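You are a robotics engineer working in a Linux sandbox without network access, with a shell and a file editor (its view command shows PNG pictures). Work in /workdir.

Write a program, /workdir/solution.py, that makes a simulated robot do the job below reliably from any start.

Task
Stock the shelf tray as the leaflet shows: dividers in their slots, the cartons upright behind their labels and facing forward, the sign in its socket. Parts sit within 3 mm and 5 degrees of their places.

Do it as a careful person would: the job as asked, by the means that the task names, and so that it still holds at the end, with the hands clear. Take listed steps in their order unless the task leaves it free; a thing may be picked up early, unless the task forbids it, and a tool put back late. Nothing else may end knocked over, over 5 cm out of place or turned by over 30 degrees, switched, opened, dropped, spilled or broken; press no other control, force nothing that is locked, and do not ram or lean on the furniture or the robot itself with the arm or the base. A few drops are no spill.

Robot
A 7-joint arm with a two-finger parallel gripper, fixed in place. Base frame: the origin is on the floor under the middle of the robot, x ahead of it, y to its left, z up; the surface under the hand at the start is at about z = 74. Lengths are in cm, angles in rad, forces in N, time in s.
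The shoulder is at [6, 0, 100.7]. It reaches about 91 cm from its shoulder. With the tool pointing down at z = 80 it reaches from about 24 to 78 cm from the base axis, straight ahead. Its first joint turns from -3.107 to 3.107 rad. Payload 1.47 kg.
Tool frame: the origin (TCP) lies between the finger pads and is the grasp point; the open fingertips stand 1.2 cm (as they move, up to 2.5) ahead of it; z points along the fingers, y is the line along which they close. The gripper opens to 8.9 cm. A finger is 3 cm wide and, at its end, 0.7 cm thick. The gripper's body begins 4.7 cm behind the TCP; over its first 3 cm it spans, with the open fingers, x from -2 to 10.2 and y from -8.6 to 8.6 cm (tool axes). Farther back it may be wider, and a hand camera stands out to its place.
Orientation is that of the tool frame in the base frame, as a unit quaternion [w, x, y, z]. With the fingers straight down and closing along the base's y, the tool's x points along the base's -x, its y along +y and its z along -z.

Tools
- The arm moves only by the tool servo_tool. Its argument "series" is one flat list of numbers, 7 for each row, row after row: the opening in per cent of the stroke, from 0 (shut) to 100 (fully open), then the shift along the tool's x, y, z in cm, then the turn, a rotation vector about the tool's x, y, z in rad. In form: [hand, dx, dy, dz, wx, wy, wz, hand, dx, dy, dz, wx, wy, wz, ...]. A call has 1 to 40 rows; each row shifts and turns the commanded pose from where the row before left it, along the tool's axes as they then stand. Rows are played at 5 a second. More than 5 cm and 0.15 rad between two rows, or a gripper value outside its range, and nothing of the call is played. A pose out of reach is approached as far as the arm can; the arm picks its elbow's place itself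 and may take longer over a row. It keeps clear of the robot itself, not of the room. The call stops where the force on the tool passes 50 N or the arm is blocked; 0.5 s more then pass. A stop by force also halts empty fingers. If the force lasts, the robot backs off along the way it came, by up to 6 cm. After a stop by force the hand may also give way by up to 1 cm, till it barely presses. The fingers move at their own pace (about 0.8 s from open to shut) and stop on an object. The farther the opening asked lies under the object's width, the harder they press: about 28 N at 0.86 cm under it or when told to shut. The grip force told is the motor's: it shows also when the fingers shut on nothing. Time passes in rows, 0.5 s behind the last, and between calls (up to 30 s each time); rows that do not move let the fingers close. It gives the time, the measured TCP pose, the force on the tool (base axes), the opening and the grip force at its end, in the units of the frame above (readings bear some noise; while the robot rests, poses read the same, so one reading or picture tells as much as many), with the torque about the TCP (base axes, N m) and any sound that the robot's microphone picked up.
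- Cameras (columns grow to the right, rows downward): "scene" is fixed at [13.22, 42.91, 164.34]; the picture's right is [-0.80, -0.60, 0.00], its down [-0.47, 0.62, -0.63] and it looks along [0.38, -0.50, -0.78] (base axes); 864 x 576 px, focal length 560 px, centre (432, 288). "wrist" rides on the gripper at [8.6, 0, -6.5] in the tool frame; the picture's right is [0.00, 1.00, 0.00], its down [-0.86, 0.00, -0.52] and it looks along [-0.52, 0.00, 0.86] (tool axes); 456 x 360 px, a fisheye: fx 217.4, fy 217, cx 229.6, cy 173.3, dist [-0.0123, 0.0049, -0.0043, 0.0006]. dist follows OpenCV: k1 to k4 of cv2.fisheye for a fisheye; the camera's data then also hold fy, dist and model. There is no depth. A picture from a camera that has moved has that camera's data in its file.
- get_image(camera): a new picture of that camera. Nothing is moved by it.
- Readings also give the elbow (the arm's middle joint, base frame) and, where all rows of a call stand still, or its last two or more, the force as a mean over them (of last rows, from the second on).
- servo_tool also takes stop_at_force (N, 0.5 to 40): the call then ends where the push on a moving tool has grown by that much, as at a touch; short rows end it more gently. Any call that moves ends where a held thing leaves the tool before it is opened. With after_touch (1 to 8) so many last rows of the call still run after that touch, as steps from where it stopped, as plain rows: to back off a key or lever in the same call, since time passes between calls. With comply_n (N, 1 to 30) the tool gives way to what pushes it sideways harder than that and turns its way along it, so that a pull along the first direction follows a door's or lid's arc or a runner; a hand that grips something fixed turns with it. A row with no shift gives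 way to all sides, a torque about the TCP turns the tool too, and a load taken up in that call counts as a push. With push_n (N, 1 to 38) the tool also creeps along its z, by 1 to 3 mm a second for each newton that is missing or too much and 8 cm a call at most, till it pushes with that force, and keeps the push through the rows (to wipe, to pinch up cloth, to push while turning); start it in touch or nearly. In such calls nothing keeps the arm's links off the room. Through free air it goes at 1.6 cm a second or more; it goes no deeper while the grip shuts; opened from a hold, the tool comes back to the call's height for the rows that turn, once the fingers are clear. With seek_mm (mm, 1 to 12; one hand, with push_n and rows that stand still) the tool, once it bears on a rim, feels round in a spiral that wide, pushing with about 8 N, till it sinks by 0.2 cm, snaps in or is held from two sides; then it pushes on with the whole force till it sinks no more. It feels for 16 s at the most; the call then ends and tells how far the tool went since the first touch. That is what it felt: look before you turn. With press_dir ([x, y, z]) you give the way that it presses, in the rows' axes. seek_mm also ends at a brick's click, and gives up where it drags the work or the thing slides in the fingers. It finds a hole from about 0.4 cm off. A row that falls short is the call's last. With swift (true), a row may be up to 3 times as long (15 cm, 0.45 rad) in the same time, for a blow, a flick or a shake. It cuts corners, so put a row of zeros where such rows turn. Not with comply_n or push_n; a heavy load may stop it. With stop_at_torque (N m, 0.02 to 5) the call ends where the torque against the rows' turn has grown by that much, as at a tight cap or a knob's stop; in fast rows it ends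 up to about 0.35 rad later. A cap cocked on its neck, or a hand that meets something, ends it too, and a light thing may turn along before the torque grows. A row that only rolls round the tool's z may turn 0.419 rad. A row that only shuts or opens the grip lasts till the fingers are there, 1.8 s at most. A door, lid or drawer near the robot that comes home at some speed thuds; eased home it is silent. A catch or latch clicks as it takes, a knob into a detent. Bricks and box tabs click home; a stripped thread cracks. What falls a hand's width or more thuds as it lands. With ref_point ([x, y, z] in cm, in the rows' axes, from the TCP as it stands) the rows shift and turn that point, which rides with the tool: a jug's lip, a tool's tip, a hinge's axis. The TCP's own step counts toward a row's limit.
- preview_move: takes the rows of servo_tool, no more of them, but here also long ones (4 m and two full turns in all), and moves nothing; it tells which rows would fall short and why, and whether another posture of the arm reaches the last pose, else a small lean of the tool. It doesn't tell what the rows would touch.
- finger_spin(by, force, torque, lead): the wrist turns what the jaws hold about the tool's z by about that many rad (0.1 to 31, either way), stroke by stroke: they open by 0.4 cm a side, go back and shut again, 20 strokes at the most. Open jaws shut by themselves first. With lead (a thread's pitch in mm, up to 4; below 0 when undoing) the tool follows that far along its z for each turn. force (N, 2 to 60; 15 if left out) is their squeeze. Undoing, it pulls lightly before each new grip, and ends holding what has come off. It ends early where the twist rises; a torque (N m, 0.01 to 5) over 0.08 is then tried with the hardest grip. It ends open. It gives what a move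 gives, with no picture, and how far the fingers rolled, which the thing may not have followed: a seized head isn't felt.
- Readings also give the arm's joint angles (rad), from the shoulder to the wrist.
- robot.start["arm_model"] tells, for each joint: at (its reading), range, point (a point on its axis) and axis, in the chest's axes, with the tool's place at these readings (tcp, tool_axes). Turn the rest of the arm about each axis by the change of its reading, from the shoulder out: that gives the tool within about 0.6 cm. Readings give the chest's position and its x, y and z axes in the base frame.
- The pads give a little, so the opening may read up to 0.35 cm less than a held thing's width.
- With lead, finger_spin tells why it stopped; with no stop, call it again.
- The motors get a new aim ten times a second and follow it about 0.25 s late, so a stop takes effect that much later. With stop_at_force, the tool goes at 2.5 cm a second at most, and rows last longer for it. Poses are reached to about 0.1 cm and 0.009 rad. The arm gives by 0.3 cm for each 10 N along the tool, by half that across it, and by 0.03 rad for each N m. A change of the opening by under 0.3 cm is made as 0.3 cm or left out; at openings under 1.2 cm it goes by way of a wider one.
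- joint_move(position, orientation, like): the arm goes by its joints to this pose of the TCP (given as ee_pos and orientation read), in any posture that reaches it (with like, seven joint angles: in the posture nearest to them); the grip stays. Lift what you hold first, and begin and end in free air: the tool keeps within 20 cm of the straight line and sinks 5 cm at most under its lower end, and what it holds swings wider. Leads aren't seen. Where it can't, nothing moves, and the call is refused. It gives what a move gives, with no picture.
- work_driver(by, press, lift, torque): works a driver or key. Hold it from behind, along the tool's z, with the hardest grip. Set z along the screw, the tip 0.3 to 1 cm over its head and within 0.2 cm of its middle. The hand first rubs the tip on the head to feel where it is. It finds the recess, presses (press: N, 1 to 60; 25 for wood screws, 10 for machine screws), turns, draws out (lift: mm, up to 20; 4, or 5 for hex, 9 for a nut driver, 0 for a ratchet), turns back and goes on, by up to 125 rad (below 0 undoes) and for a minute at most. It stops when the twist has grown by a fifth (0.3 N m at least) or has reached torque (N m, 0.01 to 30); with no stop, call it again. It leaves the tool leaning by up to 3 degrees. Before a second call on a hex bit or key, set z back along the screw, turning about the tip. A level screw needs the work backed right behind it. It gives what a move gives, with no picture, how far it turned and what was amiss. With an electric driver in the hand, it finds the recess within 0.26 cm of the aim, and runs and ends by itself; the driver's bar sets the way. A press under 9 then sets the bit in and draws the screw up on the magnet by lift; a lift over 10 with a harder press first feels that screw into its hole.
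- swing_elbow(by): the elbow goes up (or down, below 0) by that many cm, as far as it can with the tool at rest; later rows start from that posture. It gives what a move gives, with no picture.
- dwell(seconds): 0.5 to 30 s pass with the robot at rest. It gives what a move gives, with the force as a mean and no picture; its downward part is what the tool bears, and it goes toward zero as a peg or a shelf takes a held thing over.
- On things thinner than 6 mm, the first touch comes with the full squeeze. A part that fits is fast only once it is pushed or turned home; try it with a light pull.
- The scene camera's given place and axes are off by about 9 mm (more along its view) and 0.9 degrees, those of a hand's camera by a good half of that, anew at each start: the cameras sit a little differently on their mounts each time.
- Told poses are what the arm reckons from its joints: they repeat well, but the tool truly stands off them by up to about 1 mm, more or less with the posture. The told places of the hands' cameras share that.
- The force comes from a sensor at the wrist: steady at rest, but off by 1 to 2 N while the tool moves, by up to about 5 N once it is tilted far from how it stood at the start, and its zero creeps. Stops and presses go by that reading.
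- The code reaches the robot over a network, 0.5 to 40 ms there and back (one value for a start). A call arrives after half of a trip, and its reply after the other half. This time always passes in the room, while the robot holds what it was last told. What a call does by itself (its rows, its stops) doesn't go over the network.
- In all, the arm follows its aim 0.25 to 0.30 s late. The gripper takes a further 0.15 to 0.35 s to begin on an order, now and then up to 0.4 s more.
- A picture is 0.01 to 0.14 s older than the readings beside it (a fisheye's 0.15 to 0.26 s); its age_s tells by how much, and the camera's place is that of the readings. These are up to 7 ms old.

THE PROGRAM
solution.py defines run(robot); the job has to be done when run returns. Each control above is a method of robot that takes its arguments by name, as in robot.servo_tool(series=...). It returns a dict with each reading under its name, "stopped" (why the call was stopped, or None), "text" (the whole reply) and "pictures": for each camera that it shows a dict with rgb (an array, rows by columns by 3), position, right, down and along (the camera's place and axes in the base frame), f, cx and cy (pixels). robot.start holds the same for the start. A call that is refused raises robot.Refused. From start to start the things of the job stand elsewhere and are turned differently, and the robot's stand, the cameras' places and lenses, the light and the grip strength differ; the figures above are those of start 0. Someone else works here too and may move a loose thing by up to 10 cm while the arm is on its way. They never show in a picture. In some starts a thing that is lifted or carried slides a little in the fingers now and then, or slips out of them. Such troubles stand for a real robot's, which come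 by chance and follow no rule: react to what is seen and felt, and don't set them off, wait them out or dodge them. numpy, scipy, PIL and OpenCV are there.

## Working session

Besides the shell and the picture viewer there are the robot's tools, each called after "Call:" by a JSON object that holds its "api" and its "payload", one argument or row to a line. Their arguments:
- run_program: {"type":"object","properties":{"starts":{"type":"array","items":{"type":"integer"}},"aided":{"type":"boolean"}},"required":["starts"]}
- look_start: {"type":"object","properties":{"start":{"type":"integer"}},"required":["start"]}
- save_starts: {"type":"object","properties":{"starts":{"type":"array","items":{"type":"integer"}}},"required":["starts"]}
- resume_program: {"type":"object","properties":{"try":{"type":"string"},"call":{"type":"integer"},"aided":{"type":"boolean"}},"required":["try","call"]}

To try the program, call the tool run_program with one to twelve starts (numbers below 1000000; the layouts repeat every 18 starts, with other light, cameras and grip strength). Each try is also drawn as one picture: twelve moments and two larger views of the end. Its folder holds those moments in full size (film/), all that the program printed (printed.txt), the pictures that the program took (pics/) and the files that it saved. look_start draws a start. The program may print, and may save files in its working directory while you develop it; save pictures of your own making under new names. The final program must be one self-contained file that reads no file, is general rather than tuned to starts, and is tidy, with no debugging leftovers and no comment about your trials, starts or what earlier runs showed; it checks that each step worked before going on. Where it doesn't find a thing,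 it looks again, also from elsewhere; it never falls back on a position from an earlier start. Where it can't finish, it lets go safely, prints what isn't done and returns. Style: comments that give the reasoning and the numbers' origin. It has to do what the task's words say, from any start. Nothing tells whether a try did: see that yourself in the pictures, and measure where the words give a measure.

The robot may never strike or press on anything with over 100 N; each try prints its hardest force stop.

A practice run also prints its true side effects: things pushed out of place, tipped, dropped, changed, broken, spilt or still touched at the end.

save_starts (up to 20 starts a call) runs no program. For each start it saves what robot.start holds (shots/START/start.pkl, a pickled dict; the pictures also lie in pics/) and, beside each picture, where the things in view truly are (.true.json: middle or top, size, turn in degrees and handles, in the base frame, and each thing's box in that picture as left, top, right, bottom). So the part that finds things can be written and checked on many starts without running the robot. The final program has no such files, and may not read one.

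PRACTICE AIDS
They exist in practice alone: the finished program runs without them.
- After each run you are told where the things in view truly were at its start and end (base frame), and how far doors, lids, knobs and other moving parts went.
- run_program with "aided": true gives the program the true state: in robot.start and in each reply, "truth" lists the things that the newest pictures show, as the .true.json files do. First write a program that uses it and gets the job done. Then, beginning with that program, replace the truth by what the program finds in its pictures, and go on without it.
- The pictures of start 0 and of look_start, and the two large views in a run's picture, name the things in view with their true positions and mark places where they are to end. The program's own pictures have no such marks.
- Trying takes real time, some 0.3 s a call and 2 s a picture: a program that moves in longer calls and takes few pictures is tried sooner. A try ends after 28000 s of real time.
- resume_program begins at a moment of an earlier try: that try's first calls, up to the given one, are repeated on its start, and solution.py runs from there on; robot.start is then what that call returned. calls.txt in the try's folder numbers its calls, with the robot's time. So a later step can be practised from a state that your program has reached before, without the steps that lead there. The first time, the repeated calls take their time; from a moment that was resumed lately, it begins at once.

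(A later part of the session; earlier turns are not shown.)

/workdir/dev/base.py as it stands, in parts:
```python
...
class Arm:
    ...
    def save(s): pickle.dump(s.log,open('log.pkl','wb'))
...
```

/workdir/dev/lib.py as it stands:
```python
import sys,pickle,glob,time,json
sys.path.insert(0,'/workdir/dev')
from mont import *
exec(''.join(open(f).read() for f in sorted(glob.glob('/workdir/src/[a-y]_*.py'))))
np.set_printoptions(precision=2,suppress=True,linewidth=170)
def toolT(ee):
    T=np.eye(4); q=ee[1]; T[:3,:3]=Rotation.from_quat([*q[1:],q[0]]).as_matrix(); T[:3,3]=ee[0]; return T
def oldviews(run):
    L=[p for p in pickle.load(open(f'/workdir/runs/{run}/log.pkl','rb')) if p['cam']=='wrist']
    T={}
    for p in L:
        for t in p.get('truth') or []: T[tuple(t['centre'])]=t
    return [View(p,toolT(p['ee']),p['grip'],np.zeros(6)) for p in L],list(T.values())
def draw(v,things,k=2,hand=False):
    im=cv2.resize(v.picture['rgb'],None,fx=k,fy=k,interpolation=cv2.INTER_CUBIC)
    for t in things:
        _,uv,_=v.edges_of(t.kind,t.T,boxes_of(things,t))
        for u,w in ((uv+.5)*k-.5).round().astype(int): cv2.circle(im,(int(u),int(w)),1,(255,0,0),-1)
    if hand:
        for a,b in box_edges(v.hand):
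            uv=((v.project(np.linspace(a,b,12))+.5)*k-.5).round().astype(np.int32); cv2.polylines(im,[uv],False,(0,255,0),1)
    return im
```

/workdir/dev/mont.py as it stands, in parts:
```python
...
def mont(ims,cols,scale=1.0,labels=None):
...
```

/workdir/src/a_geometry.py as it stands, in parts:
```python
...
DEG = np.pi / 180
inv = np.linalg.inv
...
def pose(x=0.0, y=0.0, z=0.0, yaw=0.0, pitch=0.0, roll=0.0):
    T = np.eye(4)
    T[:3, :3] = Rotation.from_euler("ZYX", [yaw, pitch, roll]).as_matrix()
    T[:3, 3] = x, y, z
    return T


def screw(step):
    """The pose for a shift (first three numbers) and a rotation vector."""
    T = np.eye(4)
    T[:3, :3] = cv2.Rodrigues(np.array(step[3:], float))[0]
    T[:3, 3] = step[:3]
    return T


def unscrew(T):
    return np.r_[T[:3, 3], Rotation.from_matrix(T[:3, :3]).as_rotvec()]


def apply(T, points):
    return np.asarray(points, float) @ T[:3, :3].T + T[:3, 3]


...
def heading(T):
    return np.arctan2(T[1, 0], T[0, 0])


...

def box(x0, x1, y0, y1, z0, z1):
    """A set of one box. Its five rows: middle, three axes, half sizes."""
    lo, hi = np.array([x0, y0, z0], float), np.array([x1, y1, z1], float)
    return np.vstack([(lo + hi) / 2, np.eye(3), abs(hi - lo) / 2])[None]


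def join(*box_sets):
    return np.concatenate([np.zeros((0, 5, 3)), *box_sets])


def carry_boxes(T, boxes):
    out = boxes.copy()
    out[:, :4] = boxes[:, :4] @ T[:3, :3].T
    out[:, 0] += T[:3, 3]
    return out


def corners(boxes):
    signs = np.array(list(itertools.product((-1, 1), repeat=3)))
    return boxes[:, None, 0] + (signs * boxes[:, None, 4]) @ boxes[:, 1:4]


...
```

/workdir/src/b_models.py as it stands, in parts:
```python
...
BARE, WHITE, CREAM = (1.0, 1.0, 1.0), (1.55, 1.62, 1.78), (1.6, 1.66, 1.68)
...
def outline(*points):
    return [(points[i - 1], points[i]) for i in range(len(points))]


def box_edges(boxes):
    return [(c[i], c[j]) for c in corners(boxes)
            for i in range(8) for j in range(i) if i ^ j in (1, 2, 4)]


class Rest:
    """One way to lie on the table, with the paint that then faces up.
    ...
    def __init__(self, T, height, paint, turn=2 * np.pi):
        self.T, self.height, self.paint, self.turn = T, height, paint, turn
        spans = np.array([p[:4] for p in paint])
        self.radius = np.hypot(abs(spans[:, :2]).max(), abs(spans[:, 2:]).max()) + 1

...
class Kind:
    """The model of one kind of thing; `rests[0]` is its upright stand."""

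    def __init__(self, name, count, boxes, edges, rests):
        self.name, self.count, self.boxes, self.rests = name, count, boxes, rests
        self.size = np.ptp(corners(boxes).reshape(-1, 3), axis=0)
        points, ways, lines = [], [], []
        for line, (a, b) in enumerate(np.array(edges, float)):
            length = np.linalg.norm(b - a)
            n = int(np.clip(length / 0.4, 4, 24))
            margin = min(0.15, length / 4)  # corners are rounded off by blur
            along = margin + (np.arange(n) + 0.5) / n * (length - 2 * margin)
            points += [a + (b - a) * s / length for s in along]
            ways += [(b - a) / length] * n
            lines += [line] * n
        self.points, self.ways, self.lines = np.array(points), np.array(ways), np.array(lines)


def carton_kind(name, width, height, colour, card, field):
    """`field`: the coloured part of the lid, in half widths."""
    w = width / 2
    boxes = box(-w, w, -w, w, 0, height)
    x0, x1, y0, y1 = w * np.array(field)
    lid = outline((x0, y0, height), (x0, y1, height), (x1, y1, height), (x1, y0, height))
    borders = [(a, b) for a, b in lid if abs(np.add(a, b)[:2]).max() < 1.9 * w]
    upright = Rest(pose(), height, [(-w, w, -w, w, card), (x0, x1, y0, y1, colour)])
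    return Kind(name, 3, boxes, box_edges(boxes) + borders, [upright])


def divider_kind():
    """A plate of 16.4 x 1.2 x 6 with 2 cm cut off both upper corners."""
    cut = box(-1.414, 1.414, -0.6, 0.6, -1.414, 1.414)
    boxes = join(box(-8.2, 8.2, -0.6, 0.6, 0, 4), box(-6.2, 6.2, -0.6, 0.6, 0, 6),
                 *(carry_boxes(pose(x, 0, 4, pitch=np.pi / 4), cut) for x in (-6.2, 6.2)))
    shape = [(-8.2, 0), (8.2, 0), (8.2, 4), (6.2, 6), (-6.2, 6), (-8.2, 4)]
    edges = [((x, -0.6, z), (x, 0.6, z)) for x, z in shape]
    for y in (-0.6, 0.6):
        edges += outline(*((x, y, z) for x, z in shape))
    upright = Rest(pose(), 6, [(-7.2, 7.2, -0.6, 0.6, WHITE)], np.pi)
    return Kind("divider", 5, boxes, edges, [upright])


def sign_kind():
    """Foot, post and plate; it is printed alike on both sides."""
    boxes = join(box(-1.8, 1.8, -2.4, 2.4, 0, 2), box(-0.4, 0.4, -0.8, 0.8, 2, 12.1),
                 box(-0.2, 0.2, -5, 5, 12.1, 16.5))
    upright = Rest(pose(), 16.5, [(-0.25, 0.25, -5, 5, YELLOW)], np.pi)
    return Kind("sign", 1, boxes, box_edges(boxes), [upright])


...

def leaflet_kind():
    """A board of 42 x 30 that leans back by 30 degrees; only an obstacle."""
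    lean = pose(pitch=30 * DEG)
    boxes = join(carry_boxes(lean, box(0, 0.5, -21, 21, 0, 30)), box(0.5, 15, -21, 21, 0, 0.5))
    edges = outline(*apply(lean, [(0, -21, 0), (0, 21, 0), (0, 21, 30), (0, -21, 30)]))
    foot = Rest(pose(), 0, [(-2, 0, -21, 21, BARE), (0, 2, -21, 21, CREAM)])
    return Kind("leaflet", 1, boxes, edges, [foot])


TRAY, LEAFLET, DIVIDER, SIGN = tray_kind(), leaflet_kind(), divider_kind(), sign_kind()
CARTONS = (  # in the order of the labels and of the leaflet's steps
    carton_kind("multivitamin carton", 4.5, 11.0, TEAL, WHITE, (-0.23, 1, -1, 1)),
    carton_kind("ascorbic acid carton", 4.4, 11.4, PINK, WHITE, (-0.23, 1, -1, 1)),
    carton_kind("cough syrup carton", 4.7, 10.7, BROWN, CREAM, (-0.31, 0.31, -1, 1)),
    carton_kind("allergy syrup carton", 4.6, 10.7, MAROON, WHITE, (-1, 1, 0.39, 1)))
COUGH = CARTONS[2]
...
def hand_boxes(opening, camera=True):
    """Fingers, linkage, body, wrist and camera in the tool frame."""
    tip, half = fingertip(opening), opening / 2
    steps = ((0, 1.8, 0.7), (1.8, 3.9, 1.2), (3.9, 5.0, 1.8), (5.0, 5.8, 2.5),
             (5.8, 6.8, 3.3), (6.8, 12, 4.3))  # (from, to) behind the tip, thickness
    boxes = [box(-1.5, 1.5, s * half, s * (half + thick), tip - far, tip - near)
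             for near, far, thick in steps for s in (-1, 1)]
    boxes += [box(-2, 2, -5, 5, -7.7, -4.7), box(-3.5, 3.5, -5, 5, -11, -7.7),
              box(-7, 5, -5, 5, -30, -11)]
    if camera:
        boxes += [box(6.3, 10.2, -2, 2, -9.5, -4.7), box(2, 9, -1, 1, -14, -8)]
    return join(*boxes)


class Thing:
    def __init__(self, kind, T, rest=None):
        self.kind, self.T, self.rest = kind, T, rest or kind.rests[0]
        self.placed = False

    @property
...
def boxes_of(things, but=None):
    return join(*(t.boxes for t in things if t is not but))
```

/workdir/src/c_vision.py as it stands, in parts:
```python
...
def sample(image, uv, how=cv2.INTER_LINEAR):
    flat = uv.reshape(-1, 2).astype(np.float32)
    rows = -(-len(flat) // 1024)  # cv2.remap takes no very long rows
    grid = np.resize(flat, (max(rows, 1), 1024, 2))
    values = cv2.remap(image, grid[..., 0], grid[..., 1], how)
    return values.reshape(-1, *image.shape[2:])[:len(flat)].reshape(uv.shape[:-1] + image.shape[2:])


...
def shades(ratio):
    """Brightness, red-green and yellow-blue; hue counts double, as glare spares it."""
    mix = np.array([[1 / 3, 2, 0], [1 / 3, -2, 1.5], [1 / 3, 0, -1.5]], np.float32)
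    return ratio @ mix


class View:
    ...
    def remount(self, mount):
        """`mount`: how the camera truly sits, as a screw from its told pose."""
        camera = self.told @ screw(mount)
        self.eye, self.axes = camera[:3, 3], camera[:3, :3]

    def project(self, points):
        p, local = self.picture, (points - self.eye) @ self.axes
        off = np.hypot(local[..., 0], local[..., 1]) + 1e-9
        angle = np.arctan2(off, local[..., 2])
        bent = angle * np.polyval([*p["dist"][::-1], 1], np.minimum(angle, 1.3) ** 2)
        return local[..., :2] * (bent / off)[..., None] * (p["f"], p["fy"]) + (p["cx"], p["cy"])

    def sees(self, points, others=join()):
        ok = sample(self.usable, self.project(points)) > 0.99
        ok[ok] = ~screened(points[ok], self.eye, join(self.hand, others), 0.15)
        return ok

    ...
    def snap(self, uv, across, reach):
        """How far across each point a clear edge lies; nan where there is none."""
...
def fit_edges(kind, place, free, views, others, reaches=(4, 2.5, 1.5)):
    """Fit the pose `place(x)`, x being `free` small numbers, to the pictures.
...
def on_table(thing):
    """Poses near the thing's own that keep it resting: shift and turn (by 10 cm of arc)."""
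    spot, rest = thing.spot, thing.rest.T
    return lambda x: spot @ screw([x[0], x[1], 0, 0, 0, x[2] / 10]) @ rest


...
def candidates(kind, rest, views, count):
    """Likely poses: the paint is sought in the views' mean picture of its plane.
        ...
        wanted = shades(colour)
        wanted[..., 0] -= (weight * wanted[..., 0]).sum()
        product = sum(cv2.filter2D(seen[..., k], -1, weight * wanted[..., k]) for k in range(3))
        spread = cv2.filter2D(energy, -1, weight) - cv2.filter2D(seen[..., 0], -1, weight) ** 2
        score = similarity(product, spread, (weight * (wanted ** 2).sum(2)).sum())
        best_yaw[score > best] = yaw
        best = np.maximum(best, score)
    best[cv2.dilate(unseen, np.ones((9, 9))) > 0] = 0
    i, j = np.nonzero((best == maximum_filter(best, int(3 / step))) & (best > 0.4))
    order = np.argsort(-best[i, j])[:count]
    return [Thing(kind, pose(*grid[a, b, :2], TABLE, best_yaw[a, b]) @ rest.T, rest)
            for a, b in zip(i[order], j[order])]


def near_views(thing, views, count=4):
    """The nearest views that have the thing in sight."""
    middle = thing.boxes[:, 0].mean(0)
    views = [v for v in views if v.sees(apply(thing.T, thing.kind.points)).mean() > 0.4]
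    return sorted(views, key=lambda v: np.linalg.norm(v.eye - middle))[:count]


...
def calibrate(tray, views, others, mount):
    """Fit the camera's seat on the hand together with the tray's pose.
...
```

```bash
cd /workdir; cat dev/base.py; cat dev/mont.py; cat solution.py | tail -60
```

```text
import numpy as np, pickle, cv2
from scipy.spatial.transform import Rotation as Rot
def quat_R(q): return Rot.from_quat([q[1],q[2],q[3],q[0]]).as_matrix()
DOWN=np.diag([-1.,1.,-1.])
def Rz(a): return Rot.from_euler('z',a).as_matrix()
def Ry(a): return Rot.from_euler('y',a).as_matrix()
def Rx(a): return Rot.from_euler('x',a).as_matrix()
class Arm:
    def __init__(s,robot):
        s.r=robot; s.take(robot.start); s.hand=100; s.log=[]
    def take(s,r):
        s.last=r; s.p=np.array(r['ee_pos'],float); s.R=quat_R(r['orientation']); return r
    def rows(s,p,R,step=4.0,turn=0.14):
        d=np.array(p)-s.p; w=Rot.from_matrix(s.R.T@R).as_rotvec()
        n=int(max(1,np.ceil(np.linalg.norm(d)/step),np.ceil(np.linalg.norm(w)/turn)))
        out=[];Rc=s.R
        for i in range(n):
            out.append([s.hand,*(Rc.T@d/n),*(w/n)]); Rc=Rc@Rot.from_rotvec(w/n).as_matrix()
        return out
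    def go(s,p,R=None,step=4.0,turn=0.14,**k):
        R=s.R if R is None else R
        rows=s.rows(p,R,step,turn)
        for i in range(0,len(rows),40):
            r=s.take(s.r.servo_tool(series=[float(x) for row in rows[i:i+40] for x in row],**k))
        print('go',np.round(p,2),'->',r['ee_pos'],r['stopped'],r['ft_force'],r['joint angles'],list(r['pictures']) if 'pictures' in r else None)
        return r
    def pic(s,c='wrist',tag=''):
        r=s.r.get_image(camera=c); p=dict(r['pictures'][c]); p['truth']=r.get('truth'); p['tag']=tag; p['ee']=(r.get('ee_pos'),r.get('orientation')); p['cam']=c
        s.log.append(p); return p
    def save(s): pickle.dump(s.log,open('log.pkl','wb'))
from scipy.optimize import least_squares
class Kin:
    def __init__(s,start):
        m=start['arm_model']; s.at=np.array(m['at']); s.rng=np.array(m['range']); s.pt=np.array(m['point']); s.ax=np.array(m['axis'])
        s.ax/=np.linalg.norm(s.ax,axis=1)[:,None]
        s.tcp=np.array(m['tcp']); s.R0=np.array(m['tool_axes']).T; s.c=np.array(start['chest position'])
    def fk(s,q):
        Rs=Rot.from_rotvec(s.ax*(np.array(q)-s.at)[:,None]).as_matrix()
        p,R=s.tcp,s.R0
        for i in range(6,-1,-1):
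            p=Rs[i]@(p-s.pt[i])+s.pt[i]; R=Rs[i]@R
        return p+s.c,R
    def ik(s,p,R):
        best=None
        az=np.arctan2(p[1],p[0]-6); yaw=np.arctan2(R[1,0],R[0,0])
        j7=(az-yaw+np.pi)%(2*np.pi)-np.pi
        q0=np.array([az,0.3,0,1.6,0,1.2,np.clip(j7,-2.8,2.8)])
        def f(q):
            P,Q=s.fk(q)
            return np.r_[P-p,30*Rot.from_matrix(Q@R.T).as_rotvec(),0.02*q[2],0.02*q[4]]
        r=least_squares(f,q0,bounds=(s.rng[:,0]+[.1,.1,.1,.25,.1,.1,.15],s.rng[:,1]-.15))
        return r.x,np.linalg.norm(r.fun[:6])
def R_quat(R):
    x,y,z,w=Rot.from_matrix(R).as_quat(); return [float(w),float(x),float(y),float(z)]
def hand(yaw,tilt=0):
    # yaw: heading of tool x (camera side); tilt>0: fingers swing toward the camera side
    return Rz(np.radians(yaw))@np.diag([1.,-1,-1])@Ry(np.radians(tilt))
def jm(a,k,p,R):
    q,e=k.ik(np.array(p,float),R)
    try:
        r=a.take(a.r.joint_move(position=[float(x) for x in p],orientation=R_quat(R),like=[float(x) for x in q]))
        print('jm',np.round(p,1),'ik',q.round(2),round(e,2),'->',r['ee_pos'],r['joint angles'],r['stopped'],r['t'])
    except a.r.Refused as ex: print('refused',p,ex)
def shot(a,tag=''):
    a.take(a.r.dwell(seconds=0.5)); p=a.pic(tag=tag); p['ee']=(a.last['ee_pos'],a.last['orientation']); p['q']=a.last['joint angles']; p['grip']=a.last['grip_width']; return p
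CAM=np.array([8.6,0,-6.5])
import sys,cv2,numpy as np
def mont(ims,cols,scale=1.0,labels=None):
    ims=[cv2.resize(i,None,fx=scale,fy=scale,interpolation=cv2.INTER_CUBIC if scale>1 else cv2.INTER_AREA) if scale!=1 else i for i in ims]
    h=max(i.shape[0] for i in ims); w=max(i.shape[1] for i in ims)
    rows=(len(ims)+cols-1)//cols
    M=np.zeros((rows*h,cols*w,3),np.uint8)
    for k,i in enumerate(ims):
        if i.ndim==2: i=np.dstack([i]*3)
        M[k//cols*h:k//cols*h+i.shape[0],k%cols*w:k%cols*w+i.shape[1]]=i
        if labels is not None: cv2.putText(M,str(labels[k]),(k%cols*w+3,k//cols*h+14),0,0.5,(255,255,0),1)
    return M
def save(fn,rgb): cv2.imwrite(fn,np.clip(rgb,0,255).astype(np.uint8)[...,::-1])
    def rows(s,p,R,step=4.0,turn=0.14):
        d=np.array(p)-s.p; w=Rot.from_matrix(s.R.T@R).as_rotvec()
        n=int(max(1,np.ceil(np.linalg.norm(d)/step),np.ceil(np.linalg.norm(w)/turn)))
        out=[];Rc=s.R
        for i in range(n):
            out.append([s.hand,*(Rc.T@d/n),*(w/n)]); Rc=Rc@Rot.from_rotvec(w/n).as_matrix()
        return out
    def go(s,p,R=None,step=4.0,turn=0.14,**k):
        R=s.R if R is None else R
        rows=s.rows(p,R,step,turn)
        for i in range(0,len(rows),40):
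            r=s.take(s.r.servo_tool(series=[float(x) for row in rows[i:i+40] for x in row],**k))
        print('go',np.round(p,2),'->',r['ee_pos'],r['stopped'],r['ft_force'],r['joint angles'],list(r['pictures']) if 'pictures' in r else None)
        return r
    def pic(s,c='wrist',tag=''):
        r=s.r.get_image(camera=c); p=dict(r['pictures'][c]); p['truth']=r.get('truth'); p['tag']=tag; p['ee']=(r.get('ee_pos'),r.get('orientation')); p['cam']=c
        s.log.append(p); return p
    def save(s): pickle.dump(s.log,open('log.pkl','wb'))
from scipy.optimize import least_squares
class Kin:
    def __init__(s,start):
        m=start['arm_model']; s.at=np.array(m['at']); s.rng=np.array(m['range']); s.pt=np.array(m['point']); s.ax=np.array(m['axis'])
        s.ax/=np.linalg.norm(s.ax,axis=1)[:,None]
        s.tcp=np.array(m['tcp']); s.R0=np.array(m['tool_axes']).T; s.c=np.array(start['chest position'])
    def fk(s,q):
        Rs=Rot.from_rotvec(s.ax*(np.array(q)-s.at)[:,None]).as_matrix()
        p,R=s.tcp,s.R0
        for i in range(6,-1,-1):
            p=Rs[i]@(p-s.pt[i])+s.pt[i]; R=Rs[i]@R
        return p+s.c,R
    def ik(s,p,R):
        best=None
        az=np.arctan2(p[1],p[0]-6); yaw=np.arctan2(R[1,0],R[0,0])
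        j7=(az-yaw+np.pi)%(2*np.pi)-np.pi
        q0=np.array([az,0.3,0,1.6,0,1.2,np.clip(j7,-2.8,2.8)])
        def f(q):
            P,Q=s.fk(q)
            return np.r_[P-p,30*Rot.from_matrix(Q@R.T).as_rotvec(),0.02*q[2],0.02*q[4]]
        r=least_squares(f,q0,bounds=(s.rng[:,0]+[.1,.1,.1,.25,.1,.1,.15],s.rng[:,1]-.15))
        return r.x,np.linalg.norm(r.fun[:6])
def R_quat(R):
    x,y,z,w=Rot.from_matrix(R).as_quat(); return [float(w),float(x),float(y),float(z)]
def hand(yaw,tilt=0):
    # yaw: heading of tool x (camera side); tilt>0: fingers swing toward the camera side
    return Rz(np.radians(yaw))@np.diag([1.,-1,-1])@Ry(np.radians(tilt))
def jm(a,k,p,R):
    q,e=k.ik(np.array(p,float),R)
    try:
        r=a.take(a.r.joint_move(position=[float(x) for x in p],orientation=R_quat(R),like=[float(x) for x in q]))
        print('jm',np.round(p,1),'ik',q.round(2),round(e,2),'->',r['ee_pos'],r['joint angles'],r['stopped'],r['t'])
    except a.r.Refused as ex: print('refused',p,ex)
def shot(a,tag=''):
    a.take(a.r.dwell(seconds=0.5)); p=a.pic(tag=tag); p['ee']=(a.last['ee_pos'],a.last['orientation']); p['q']=a.last['joint angles']; p['grip']=a.last['grip_width']; return p
CAM=np.array([8.6,0,-6.5])
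def run(robot):
    a=Arm(robot); k=Kin(robot.start)
    for r,t,azs in ((56,35,(-45,-22,0,22,45)),(36,25,(50,25,0,-25,-50))):
        for az in azs:
            jm(a,k,[6+r*np.cos(np.radians(az)),r*np.sin(np.radians(az)),103],hand(az,t)); shot(a,'survey')
    a.save()
```

View /workdir/start0/pics/000_scene.png

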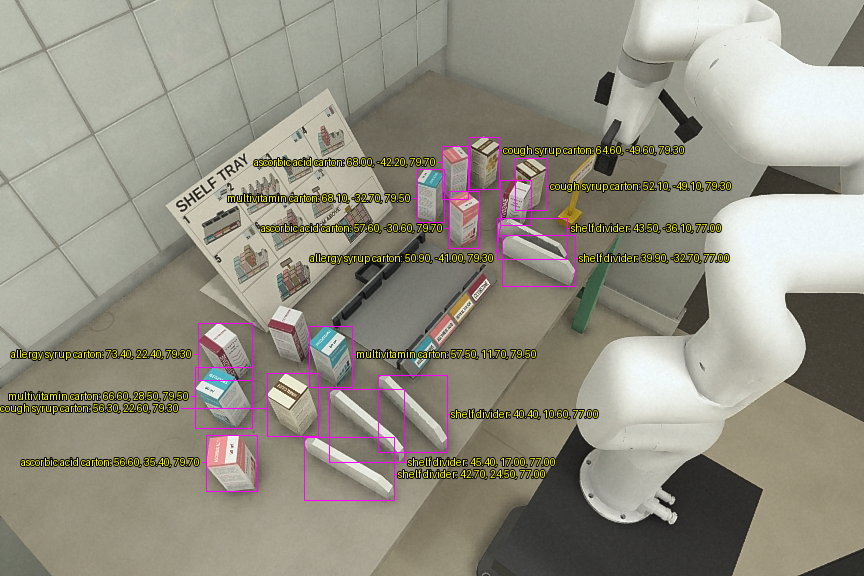

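```bash
cd /workdir; cat > dev/t2.py <<'E'
from lib import *
V,T=oldviews('006_start1')
save('pics/a.png',mont([v.picture['rgb'] for v in V],4))
E
cd dev; python t2.py 2>&1 || true; cd ..; python dev/t2.py; ls runs/006_start1 runs/006_start1/*
```

```text
runs/006_start1/calls.txt
runs/006_start1/film.png
runs/006_start1/log.pkl
runs/006_start1/printed.txt
runs/006_start1/solution.py

runs/006_start1:
calls.txt
film
film.png
log.pkl
pics
printed.txt
solution.py

runs/006_start1/film:
00_0s.png
01_0s.png
02_6s.png
03_6s.png
04_12s.png
05_12s.png
06_17s.png
07_17s.png
08_23s.png
09_23s.png
10_26s.png
11_26s.png

runs/006_start1/pics:
000_scene.json
000_scene.png
000_wrist.json
000_wrist.png
003_wrist.json
003_wrist.png
007_wrist.json
007_wrist.png
010_wrist.json
010_wrist.png
014_wrist.json
014_wrist.png
017_wrist.json
017_wrist.png
021_wrist.json
021_wrist.png
024_wrist.json
024_wrist.png
028_wrist.json
028_wrist.png
031_wrist.json
031_wrist.png
034_wrist.json
034_wrist.png
```

View /workdir/pics/a.png

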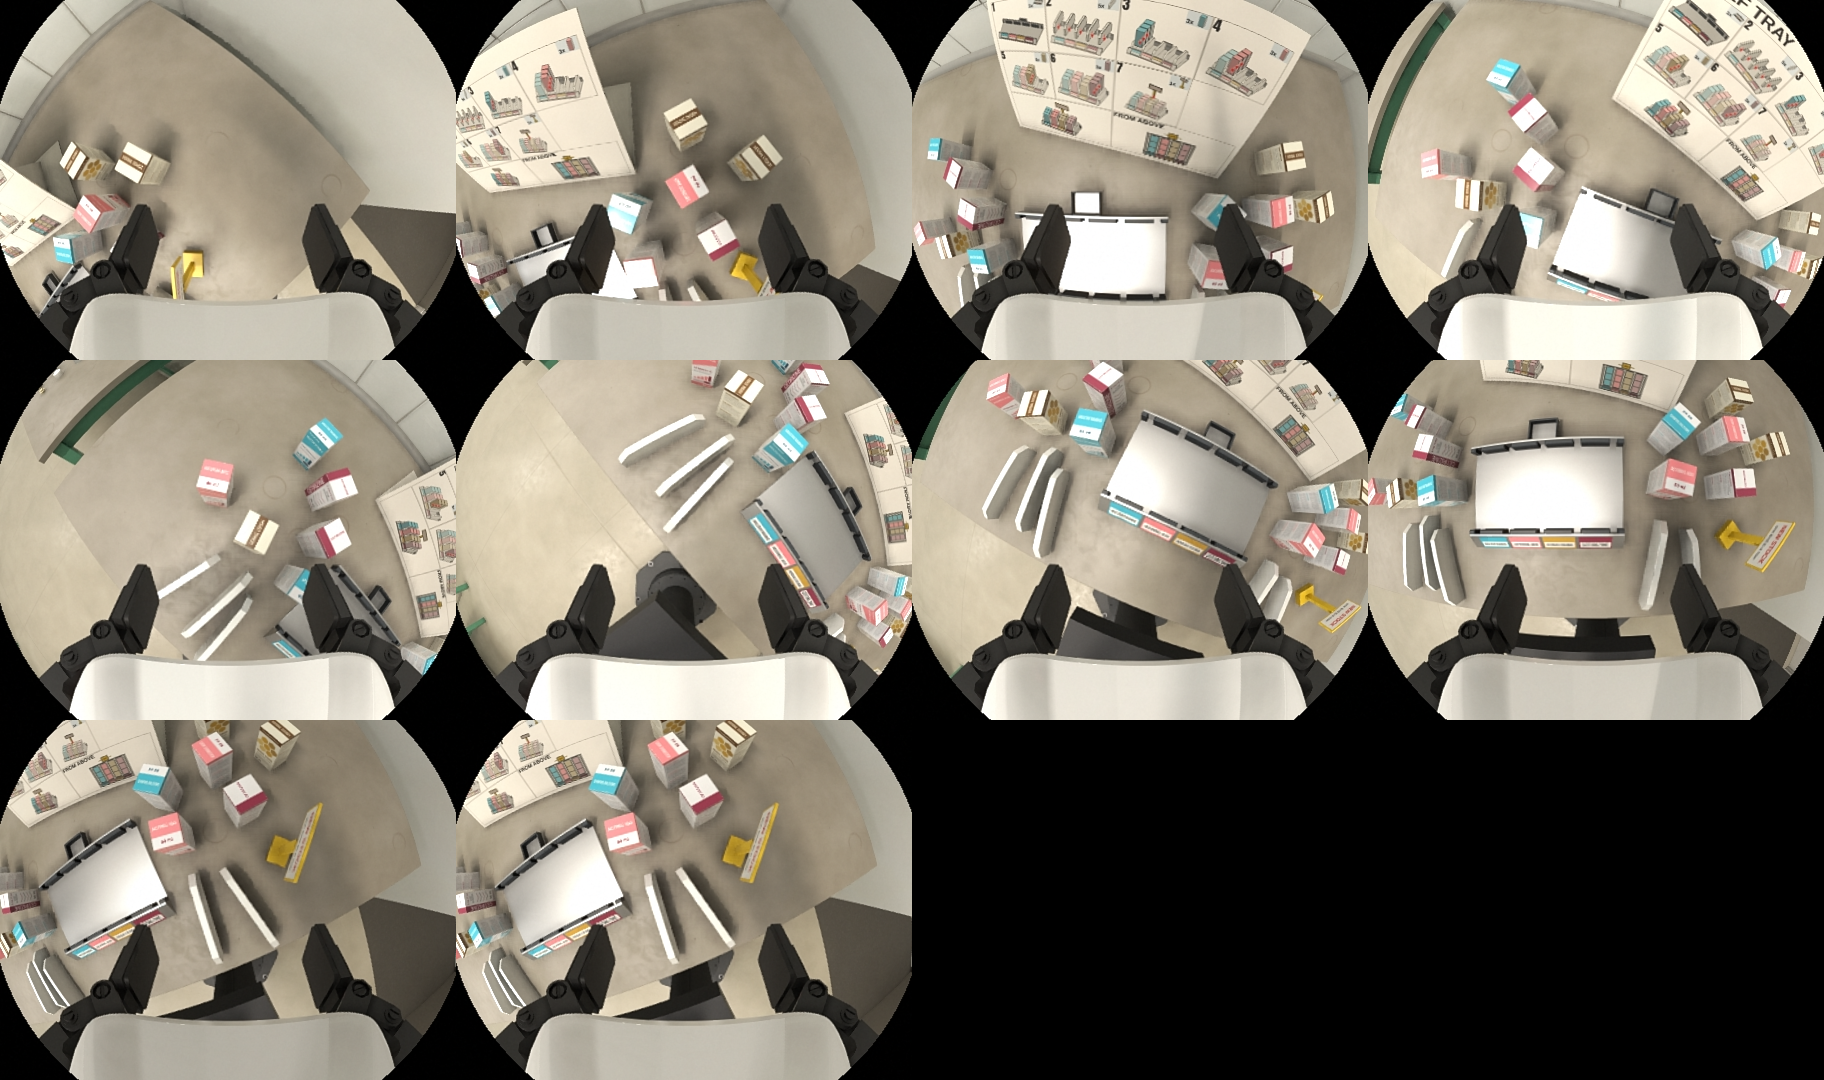

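```bash
cd /workdir; cat > dev/t2.py <<'E'
from lib import *
V,T=oldviews('006_start1')
tray=candidates(TRAY,TRAY.rests[0],V,3)[0]; m,s=calibrate(tray,near_views(tray,V,7),join(),np.zeros(6))
for v in V: v.remount(m)
print(tray.xy)
def tri(obs):
    r=least_squares(lambda p:np.concatenate([V[i].project(p)-uv for i,uv in obs]),[70,0,80.]); return r.x,r.fun
print(tri([(1,(179,173)),(2,(307,177)),(3,(392,220)),(7,(1687-1368,410-360))]))
print(tri([(2,(108,125)),(3,(246,99)),(4,(376,494-360)),(7,(1483-1368,380-360))]))
print(tri([(1,(121,8)),(2,(398,36))]))
def mk(x):
    lean=pose(0,0,x[6],pitch=x[3]); w,h=x[4]/2,x[5]
    return apply(pose(x[0],x[1],74,x[2])@lean,[(0,-w,0),(0,w,0),(0,w,h),(0,-w,h)])
obs=[(1,0,(179,173)),(2,0,(307,177)),(3,0,(392,220)),(7,0,(319,50)),(2,1,(108,125)),(3,1,(246,99)),(4,1,(376,134)),(7,1,(115,20)),(1,3,(121,8)),(2,3,(398,36))]
r=least_squares(lambda x:np.concatenate([V[i].project(mk(x)[k])-uv for i,k,uv in obs]),[70,10,0,.5,42,30,0]); print(r.x,r.x[2:4]/DEG,r.fun)
def ray(v,uv,z):
    return least_squares(lambda p:v.project(np.r_[p,z])-uv,[70,0.]).x
F=pose(r.x[0],r.x[1],74,r.x[2])
for uv in [(630-456,85),(603-456,85)]: print(apply(inv(F),np.r_[ray(V[1],uv,74.2),74.2]))
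E
python dev/t2.py; cat truth_all.txt | head -20
```

```text
[50.91 10.01]
(array([ 66.17, -15.26,  76.43]), array([  1.82,  -1.57,   5.06,   0.61,   3.33,   1.87, -10.2 ,   0.52]))
(array([77.94, 25.9 , 74.4 ]), array([-0.13, -1.05, -2.26, -2.33, -0.93,  4.23,  0.69, -0.93]))
(array([ 80.52, -18.76, 100.3 ]), array([ 0.02,  0.05,  0.03, -0.05]))
[71.87  5.24 -0.26  0.53 42.29 28.63  1.63] [-14.87  30.51] [  1.95  -2.49   3.18  -0.64   1.33   0.24 -11.96   0.92  -2.48   0.22  -1.95  -1.73   1.54   5.71  -1.25  -1.5    1.55  -0.49   1.07   0.61]
[ 18.14 -20.83   0.2 ]
[ 19.54 -14.82   0.2 ]
0 [31.65, -35.87, 106.8] [0.0, 0.001, 1.0, 0.0] [-0.02, 0.02, 100.71] [ 13.22  42.91 164.34] 560.2 217.4
    shelf divider [40.4, 10.6, 77.0] [1.2, 16.4, 6.0] -101.0 0 [74.0, 80.0] {}
    shelf divider [45.4, 17.0, 77.0] [1.2, 16.4, 6.0] -94.0 0 [74.0, 80.0] {}
    shelf divider [42.7, 24.5, 77.0] [1.2, 16.4, 6.0] -83.0 0 [74.0, 80.0] {}
    shelf divider [39.9, -32.7, 77.0] [1.2, 16.4, 6.0] -89.0 0 [74.0, 80.0] {}
    shelf divider [43.5, -36.1, 77.0] [1.2, 16.4, 6.0] -91.0 0 [74.0, 80.0] {}
    multivitamin carton [68.1, -32.7, 79.5] [4.5, 4.5, 11.0] 103.0 0 [74.0, 85.0] {}
    multivitamin carton [57.5, 11.7, 79.5] [4.5, 4.5, 11.0] -87.0 0 [74.0, 85.0] {}
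    multivitamin carton [66.6, 28.5, 79.5] [4.5, 4.5, 11.0] -169.0 0 [74.0, 85.0] {}
    ascorbic acid carton [56.6, 35.4, 79.7] [4.4, 4.4, 11.4] -47.0 0 [74.0, 85.4] {}
    ascorbic acid carton [68.0, -42.2, 79.7] [4.4, 4.4, 11.4] -25.0 0 [74.0, 85.4] {}
    ascorbic acid carton [57.6, -30.6, 79.7] [4.4, 4.4, 11.4] -106.0 0 [74.0, 85.4] {}
    cough syrup carton [56.3, 22.6, 79.3] [4.7, 4.7, 10.7] 5.0 0 [74.0, 84.7] {}
    cough syrup carton [64.6, -49.6, 79.3] [4.7, 4.7, 10.7] -95.0 0 [74.0, 84.7] {}
    cough syrup carton [52.1, -49.1, 79.3] [4.7, 4.7, 10.7] 164.0 0 [74.0, 84.7] {}
    allergy syrup carton [73.4, 22.4, 79.3] [4.6, 4.6, 10.7] -89.0 0 [74.0, 84.7] {}
    allergy syrup carton [50.9, -41.0, 79.3] [4.6, 4.6, 10.7] -170.0 0 [74.0, 84.7] {}
1 [19.24, 31.24, 108.74] [0.0, 0.001, 1.0, 0.0] [0.01, -0.01, 100.7] [ 16.97 118.13 157.98] 791.3 217.4
    shelf divider [35.6, 31.9, 77.0] [1.2, 16.4, 6.0] -82.0 0 [74.0, 80.0] {}
    shelf divider [38.5, 36.1, 77.0] [1.2, 16.4, 6.0] -91.0 0 [74.0, 80.0] {}
```

```bash
cd /workdir; cat > dev/t2.py <<'E'
from lib import *
V,T=oldviews('006_start1')
tray=candidates(TRAY,TRAY.rests[0],V,3)[0]; m,s=calibrate(tray,near_views(tray,V,7),join(),np.zeros(6))
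for v in V: v.remount(m)
def mk(x):
    lean=pose(0,0,x[6],pitch=x[3]); w,h=x[4]/2,x[5]
    return apply(pose(x[0],x[1],74,x[2])@lean,[(0,-w,0),(0,w,0),(0,w,h),(0,-w,h)])
obs=[(1,0,(179,173)),(2,0,(307,177)),(7,0,(319,50)),(2,1,(108,125)),(3,1,(246,99)),(4,1,(376,134)),(7,1,(115,20)),(1,3,(121,8)),(2,3,(398,36))]
r=least_squares(lambda x:np.concatenate([V[i].project(mk(x)[k])-uv for i,k,uv in obs]),[70,10,0,.5,42,30,0]); print(r.x,r.x[2:4]/DEG,r.fun)
x=r.x
def pts(x):
    c=mk(x); s=np.linspace(.02,.98,30)[:,None]
    return np.concatenate([c[i]+(c[(i+1)%4]-c[i])*s for i in range(4)]),np.repeat([c[(i+1)%4]-c[i] for i in range(4)],30,0)
for reach in (6,4,2,2):
    P,W=pts(x); F=[]
    for v in V:
        i=np.flatnonzero(v.sees(P))
        if not len(i): continue
        uv=v.project(P[i]); w=v.project(P[i]+.001*W[i])-uv; w/=np.linalg.norm(w,axis=1)[:,None]; a=w[:,::-1]*(-1,1); s=v.snap(uv,a,reach); ok=~np.isnan(s)
        F.append((v,i[ok],(uv+a*s[:,None])[ok],a[ok]))
    r=least_squares(lambda x:np.concatenate([((v.project(pts(x)[0][i])-uv)*a).sum(1) for v,i,uv,a in F]),x,loss='cauchy',f_scale=reach/3); x=r.x
    print(x,x[2:4]/DEG,np.median(abs(r.fun)))
ims=[]
for v in V[1:4]:
    im=v.picture['rgb'].copy(); P,_=pts(x)
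    for u,w in v.project(P[v.sees(P)]).round().astype(int): cv2.circle(im,(int(u),int(w)),1,(255,0,0),-1)
    ims.append(im[:260])
save('pics/a.png',mont(ims,3))
E
python dev/t2.py
```

```text
[71.83  5.21 -0.26  0.54 42.27 28.5   1.78] [-14.8   30.67] [  1.89  -2.54   3.56  -0.62 -11.62   0.68  -2.76   0.33  -1.88  -1.7    1.87   5.86  -1.48  -1.62   1.6   -0.51   1.1    0.62]
[71.9   5.55 -0.27  0.52 42.05 29.8   0.65] [-15.51  29.85] 0.30940484687899816
[71.85  5.61 -0.27  0.52 42.07 29.99  0.5 ] [-15.7   29.89] 0.0805981626581632
[71.85  5.61 -0.27  0.52 42.07 29.99  0.51] [-15.71  29.92] 0.07423659361012755
[71.85  5.61 -0.27  0.52 42.07 29.98  0.51] [-15.71  29.92] 0.07473836306403848
```

View /workdir/pics/a.png

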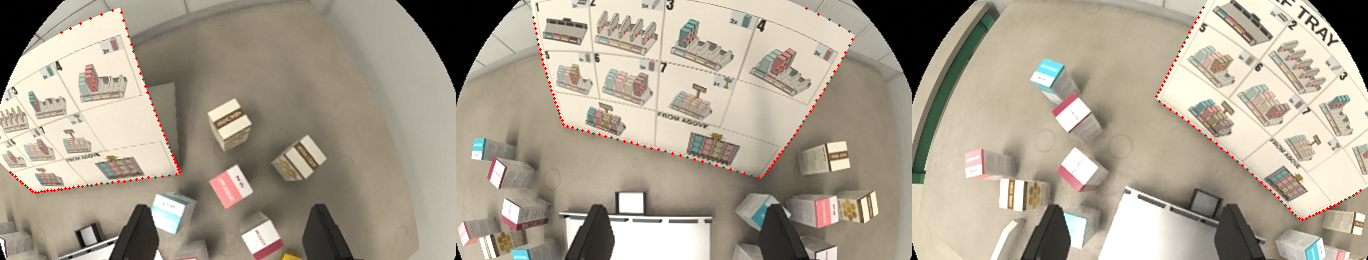

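```bash
cd /workdir
cat > dev/t3.py <<'E'
from lib import *
s=pickle.load(open('shots/0/start.pkl','rb')); m=s['arm_model']
for k,v in m.items(): print(k,np.array(v) if not isinstance(v,str) else v)
print([k for k in s])
L=[p for p in pickle.load(open('runs/004_start5/log.pkl','rb')) if p['cam']=='wrist']
T={}
for p in L:
    for t in p.get('truth') or []: T[tuple(t['centre'])]=t
print(len(L),L[0]['ee'],np.load('dev/cal5.npy'))
ims=[]
best={}
for run in ['006_start0','006_start1','006_start2','006_start3']:
    V,T=oldviews(run)
    tray=candidates(TRAY,TRAY.rests[0],V,3)[0]; m,s=calibrate(tray,near_views(tray,V,7),join(),np.zeros(6))
    for v in V: v.remount(m)
    th=[Thing(k,pose(*q['centre'][:2],74,(q['yaw']+90)*DEG)) for q in T for k in CARTONS if k.name in q['name']]
    for t in th:
        w,_,h=t.kind.size
        for f in range(4):
            y,z=np.meshgrid(np.linspace(w/2,-w/2,45),np.linspace(h,0,110)); F=t.T@pose(yaw=f*np.pi/2)
            P=apply(F,np.dstack([0*y-w/2,y,z]).reshape(-1,3))
            for v in V:
                d=v.eye-P.mean(0); c=-d@F[:3,0]/np.linalg.norm(d)**3
                if c>best.get((t.kind.name,f),(0,))[0] and v.sees(P[::37],boxes_of(th,t)).all(): best[t.kind.name,f]=(c,sample(v.ratio,v.project(P)).reshape(110,45,3))
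ims=[np.pad(best[k.name,f][1]*140,((2,2),(2,2),(0,0))).clip(0,255).astype(np.uint8) for k in CARTONS for f in range(4)]
save('pics/a.png',mont(ims,16,2))
E
python dev/t3.py
```

```text
at [-0.94 -0.13 -0.01  1.89 -0.    1.38  2.19]
range [[-3.05  3.05]
 [-2.02  2.06]
 [-3.05  3.05]
 [-0.05  3.16]
 [-3.05  3.05]
 [-1.66  3.11]
 [-3.05  3.05]]
point [[  6.     0.     0.  ]
 [  6.     0.     0.  ]
 [  3.76   3.08  29.05]
 [  6.8   -1.15  29.73]
 [ 27.24 -29.68  30.8 ]
 [ 27.24 -29.68  30.8 ]
 [ 31.67 -35.85  21.1 ]]
axis [[ 0.    0.    1.  ]
 [ 0.81  0.59  0.  ]
 [-0.08  0.11  0.99]
 [ 0.81  0.58  0.  ]
 [ 0.57 -0.8  -0.19]
 [ 0.81  0.58  0.  ]
 [-0.    0.   -1.  ]]
slides [False False False False False False False]
tcp [ 31.67 -35.85   6.12]
tool_axes [[-1.  0.  0.]
 [ 0.  1.  0.]
 [-0.  0. -1.]]
['stopped', 'text', 't', 'ee_pos', 'orientation', 'ft_force', 'ft_torque', 'grip_width', 'grip_force', 'joint angles', 'elbow', 'chest position', 'chest axes', 'pictures', 'arm_model']
48 ([46.97, -5.98, 100.0], [0.001, 1.0, -0.001, -0.002]) [ 0.21 -0.08  0.18 -0.01  0.   -0.  ]
```

View /workdir/pics/a.png

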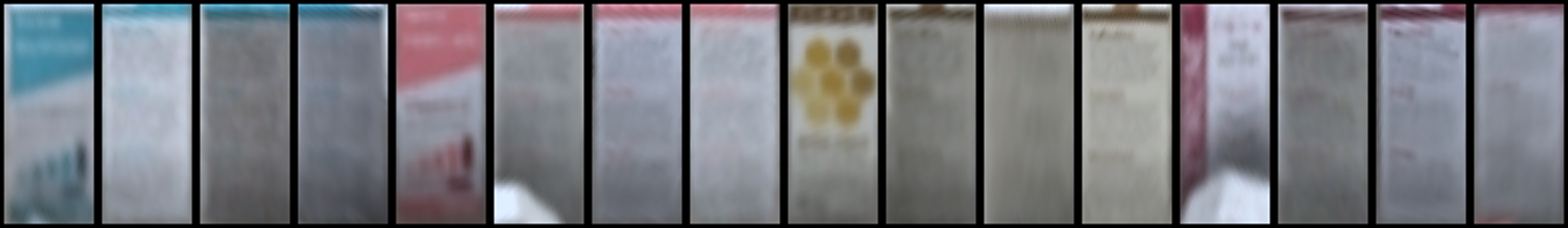

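```bash
cd /workdir; python - <<'E'
import re
p='src/a_geometry.py'; s=open(p).read()
s=s.replace('''def box(x0''','''def hand_pose(x, y, z, yaw, tilt=0.0):
    """Fingers down, camera toward `yaw`; a tilt swings the fingers to the camera's side."""
    return pose(x, y, z, yaw, roll=np.pi) @ pose(pitch=tilt)


def lean(tool):
    """The fingers' angle from straight down."""
    return np.arccos(np.clip(-tool[2, 2], -1, 1))


def glide(A, B, step, sweep=0.0, ease=True):
    """Poses from A to B, `step` cm and 0.13 rad apart at most.

    `sweep` is the part of the turn that is made about the vertical, so that the
    wrist can be sent the long way round. Easing keeps corners from being cut.
    """
    rest = unscrew(inv(A) @ pose(yaw=-sweep) @ B)[3:]
    way = B[:3, 3] - A[:3, 3]
    rows = max(np.linalg.norm(way) / step, (abs(sweep) + np.linalg.norm(rest)) / 0.13)
    shares = np.linspace(0, 1, int(rows * (np.pi / 2 if ease else 1)) + 2)[1:]
    poses = []
    for s in (1 - np.cos(np.pi * shares)) / 2 if ease else shares:
        T = pose(yaw=s * sweep) @ A @ screw([0, 0, 0, *(s * rest)])
        T[:3, 3] = A[:3, 3] + s * way
        poses.append(T)
    return poses


def box(x0''',1)
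s=s.replace('''def corners(boxes)''','''def rod(a, b, radius):
    """A box round the line from a to b."""
    way = b - a
    T = pose(*a, np.arctan2(way[1], way[0]), -np.arctan2(way[2], np.hypot(*way[:2])))
    return carry_boxes(T, box(-radius, np.linalg.norm(way) + radius, *(-radius, radius) * 2))


def swept(boxes, poses):
    return join(*(carry_boxes(T, boxes) for T in poses))


def corners(boxes)''',1)
open(p,'w').write(s)

p='src/b_models.py'; s=open(p).read()
s=s.replace('''    def __init__(self, name, count, boxes, edges, rests):
        self.name, self.count, self.boxes, self.rests = name, count, boxes, rests
''','''    def __init__(self, name, count, boxes, edges, rests=(), pinches=()):
        self.name, self.count, self.boxes = name, count, boxes
        self.rests, self.pinches = rests, pinches
''')
s=s.replace('''"""The model of one kind of thing; `rests[0]` is its upright stand."""''','''"""The model of one kind of thing; `rests[0]` is its upright stand.

    `pinches` lists where to take it: (frame between the pads, closing along its y;
    the thing's width there; a cost for how much worse than the best place it is).
    """''')
s=s.replace('''    return Kind(name, 3, boxes, box_edges(boxes) + borders, [upright])''','''    pinches = [(pose(z=height - depth, yaw=yaw), width, cost)
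               for depth, cost in ((1.7, 0), (1.0, 1.0)) for yaw in (0, np.pi / 2)]
    return Kind(name, 3, boxes, box_edges(boxes) + borders, [upright], pinches)''')
s=s.replace('''    return Kind("divider", 5, boxes, edges, [upright])''','''    pinches = [(pose(x, 0, 6 - depth), 1.2, cost + 0.3 * abs(x))
               for depth, cost in ((1.7, 0), (1.0, 0.6), (0.4, 2.0)) for x in (0, -2, 2, -4, 4)]
    return Kind("divider", 5, boxes, edges, [upright], pinches)''')
s=s.replace('''    return Kind("sign", 1, boxes, box_edges(boxes), [upright])''','''    return Kind("sign", 1, boxes, box_edges(boxes), [upright], [(pose(z=14.6, yaw=np.pi / 2), 0.4, 0)])''')
a=s.index('def leaflet_kind'); b=s.index('TRAY, LEAFLET')
s=s[:a]+'''BOARD = pose(z=0.5, pitch=30 * DEG)  # the leaflet's face, 42 x 30, leans back from its foot


def leaflet_kind():
    """Only an obstacle: the board and the sheet that it stands on."""
    boxes = join(carry_boxes(BOARD, box(0, 0.5, -21, 21, 0, 30)), box(0.5, 19.5, -21, 21, 0, 0.5))
    edges = outline(*apply(BOARD, [(0, -21, 0), (0, 21, 0), (0, 21, 30), (0, -21, 30)]))
    return Kind("leaflet", 1, boxes, edges, [Rest(pose(), 0, [(0, 19.5, -21, 21, CREAM)])])


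'''+s[b:]
s=s.replace('''box(-3.5, 3.5, -5, 5, -11, -7.7),
              box(-7, 5, -5, 5, -30, -11)]''','''box(-3.5, 3.5, -5, 5, -11, -7.7),
              box(-5, 5, -5, 5, -25, -11)]''')
s=s.replace("        self.placed = False\n","")
open(p,'w').write(s)

p='src/c_vision.py'; s=open(p).read()
s=s.replace("(best > 0.4))","(best > 0.3))")
s=s.rstrip()+'''


def find_leaflet(tray, views):
    """Seek the board behind the tray by its white margin on the darker table."""
    rim = [(y, 0, 0, 1) for y in range(-18, 19, 4)]
    rim += [(21 * s, z, -s, 0) for s in (-1, 1) for z in range(2, 20, 4)]
    trials = np.array([tray.spot @ pose(x, y, 0, yaw * DEG) for x in np.arange(12, 34, 1.0)
                       for y in np.arange(-18, 19, 1.5) for yaw in range(-36, 37, 3)])
    score = np.zeros(len(trials))
    for view in views:
        sides = []
        for inward in (0.9, -1.5):
            points = apply(BOARD, [(0, y + inward * dy, z + inward * dz) for y, z, dy, dz in rim])
            uv = view.project(points @ trials[:, :3, :3].transpose(0, 2, 1) + trials[:, None, :3, 3])
            clear = (sample(view.usable, uv) > 0.99) & (uv[..., 1] < view.picture["cy"] + 25)  # over the fingers
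            sides.append(np.where(clear, sample(view.shades[..., 0].copy(), uv), np.nan))
        score += np.nansum(np.tanh((sides[0] - sides[1]) / 0.3), axis=1)
    leaflet = Thing(LEAFLET, trials[score.argmax()])
    leaflet.T, share = fit_edges(LEAFLET, on_table(leaflet), 3, views, join(), (9, 6, 4, 2))
    return leaflet, share


def honeycomb(carton, views, others):
    """Votes for (above 0) or against the cough carton facing as it is thought to.

    Its lid looks alike both ways round, but only its front has the yellow honeycomb.
    """
    width, _, height = carton.kind.size
    patch = [(-width / 2, y, height - z) for y in np.linspace(-1.2, 1.2, 5) for z in np.linspace(2.4, 5.2, 6)]
    votes = 0.0
    for view, side in itertools.product(views, (1, -1)):
        points = apply(carton.T, np.multiply(patch, (side, 1, 1)))
        way = view.eye - points.mean(0)
        frontal = -side * way @ carton.T[:3, 0] / np.linalg.norm(way)
        ok = view.sees(points, others)
        if frontal > 0.2 and ok.mean() > 0.5:
            red, _, blue = sample(view.ratio, view.project(points[ok])).mean(0)
            # (red - blue) / (red + blue) is near 0.35 on the honeycomb and 0.03 on plain card.
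            votes += side * frontal * np.clip(((red - blue) / (red + blue) - 0.17) / 0.12, -1, 1)
    return votes


'''
open(p,'w').write(s)
E
cat > dev/t4.py <<'E'
from lib import *
for run in ['006_start0','006_start1','006_start2','006_start3']:
    V,T=oldviews(run)
    tray=candidates(TRAY,TRAY.rests[0],V,3)[0]; m,s=calibrate(tray,near_views(tray,V,7),join(),np.zeros(6))
    for v in V: v.remount(m)
    t0=time.time(); lf,s=find_leaflet(tray,V); print(run,lf.xy-tray.xy,heading(lf.T)/DEG,s,time.time()-t0)
    th=[Thing(k,pose(*q['centre'][:2],74,(q['yaw']+90)*DEG)) for q in T for k in CARTONS if k.name in q['name']]
    print([round(honeycomb(t,V,boxes_of(th,t)),2) for t in th if t.kind is COUGH])
E
python dev/t4.py
```

```text
006_start0 [19.04  2.28] 2.3246043398625917 0.9628647214854111 0.5897262096405029
[np.float64(2.41), np.float64(0.18), np.float64(0.92)]
006_start1 [20.92 -4.41] -15.690960776849302 0.9745958429561201 0.5891242027282715
[np.float64(1.24), np.float64(0.39), np.float64(1.99)]
006_start2 [17.64 -7.37] 0.4640259064373621 0.9447236180904522 0.6457104682922363
[np.float64(2.2), np.float64(0.78), np.float64(1.44)]
006_start3 [18.41 -5.22] -1.967906265189058 0.9648711943793911 0.6398739814758301
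[np.float64(0.97), np.float64(1.9), np.float64(1.31)]
```

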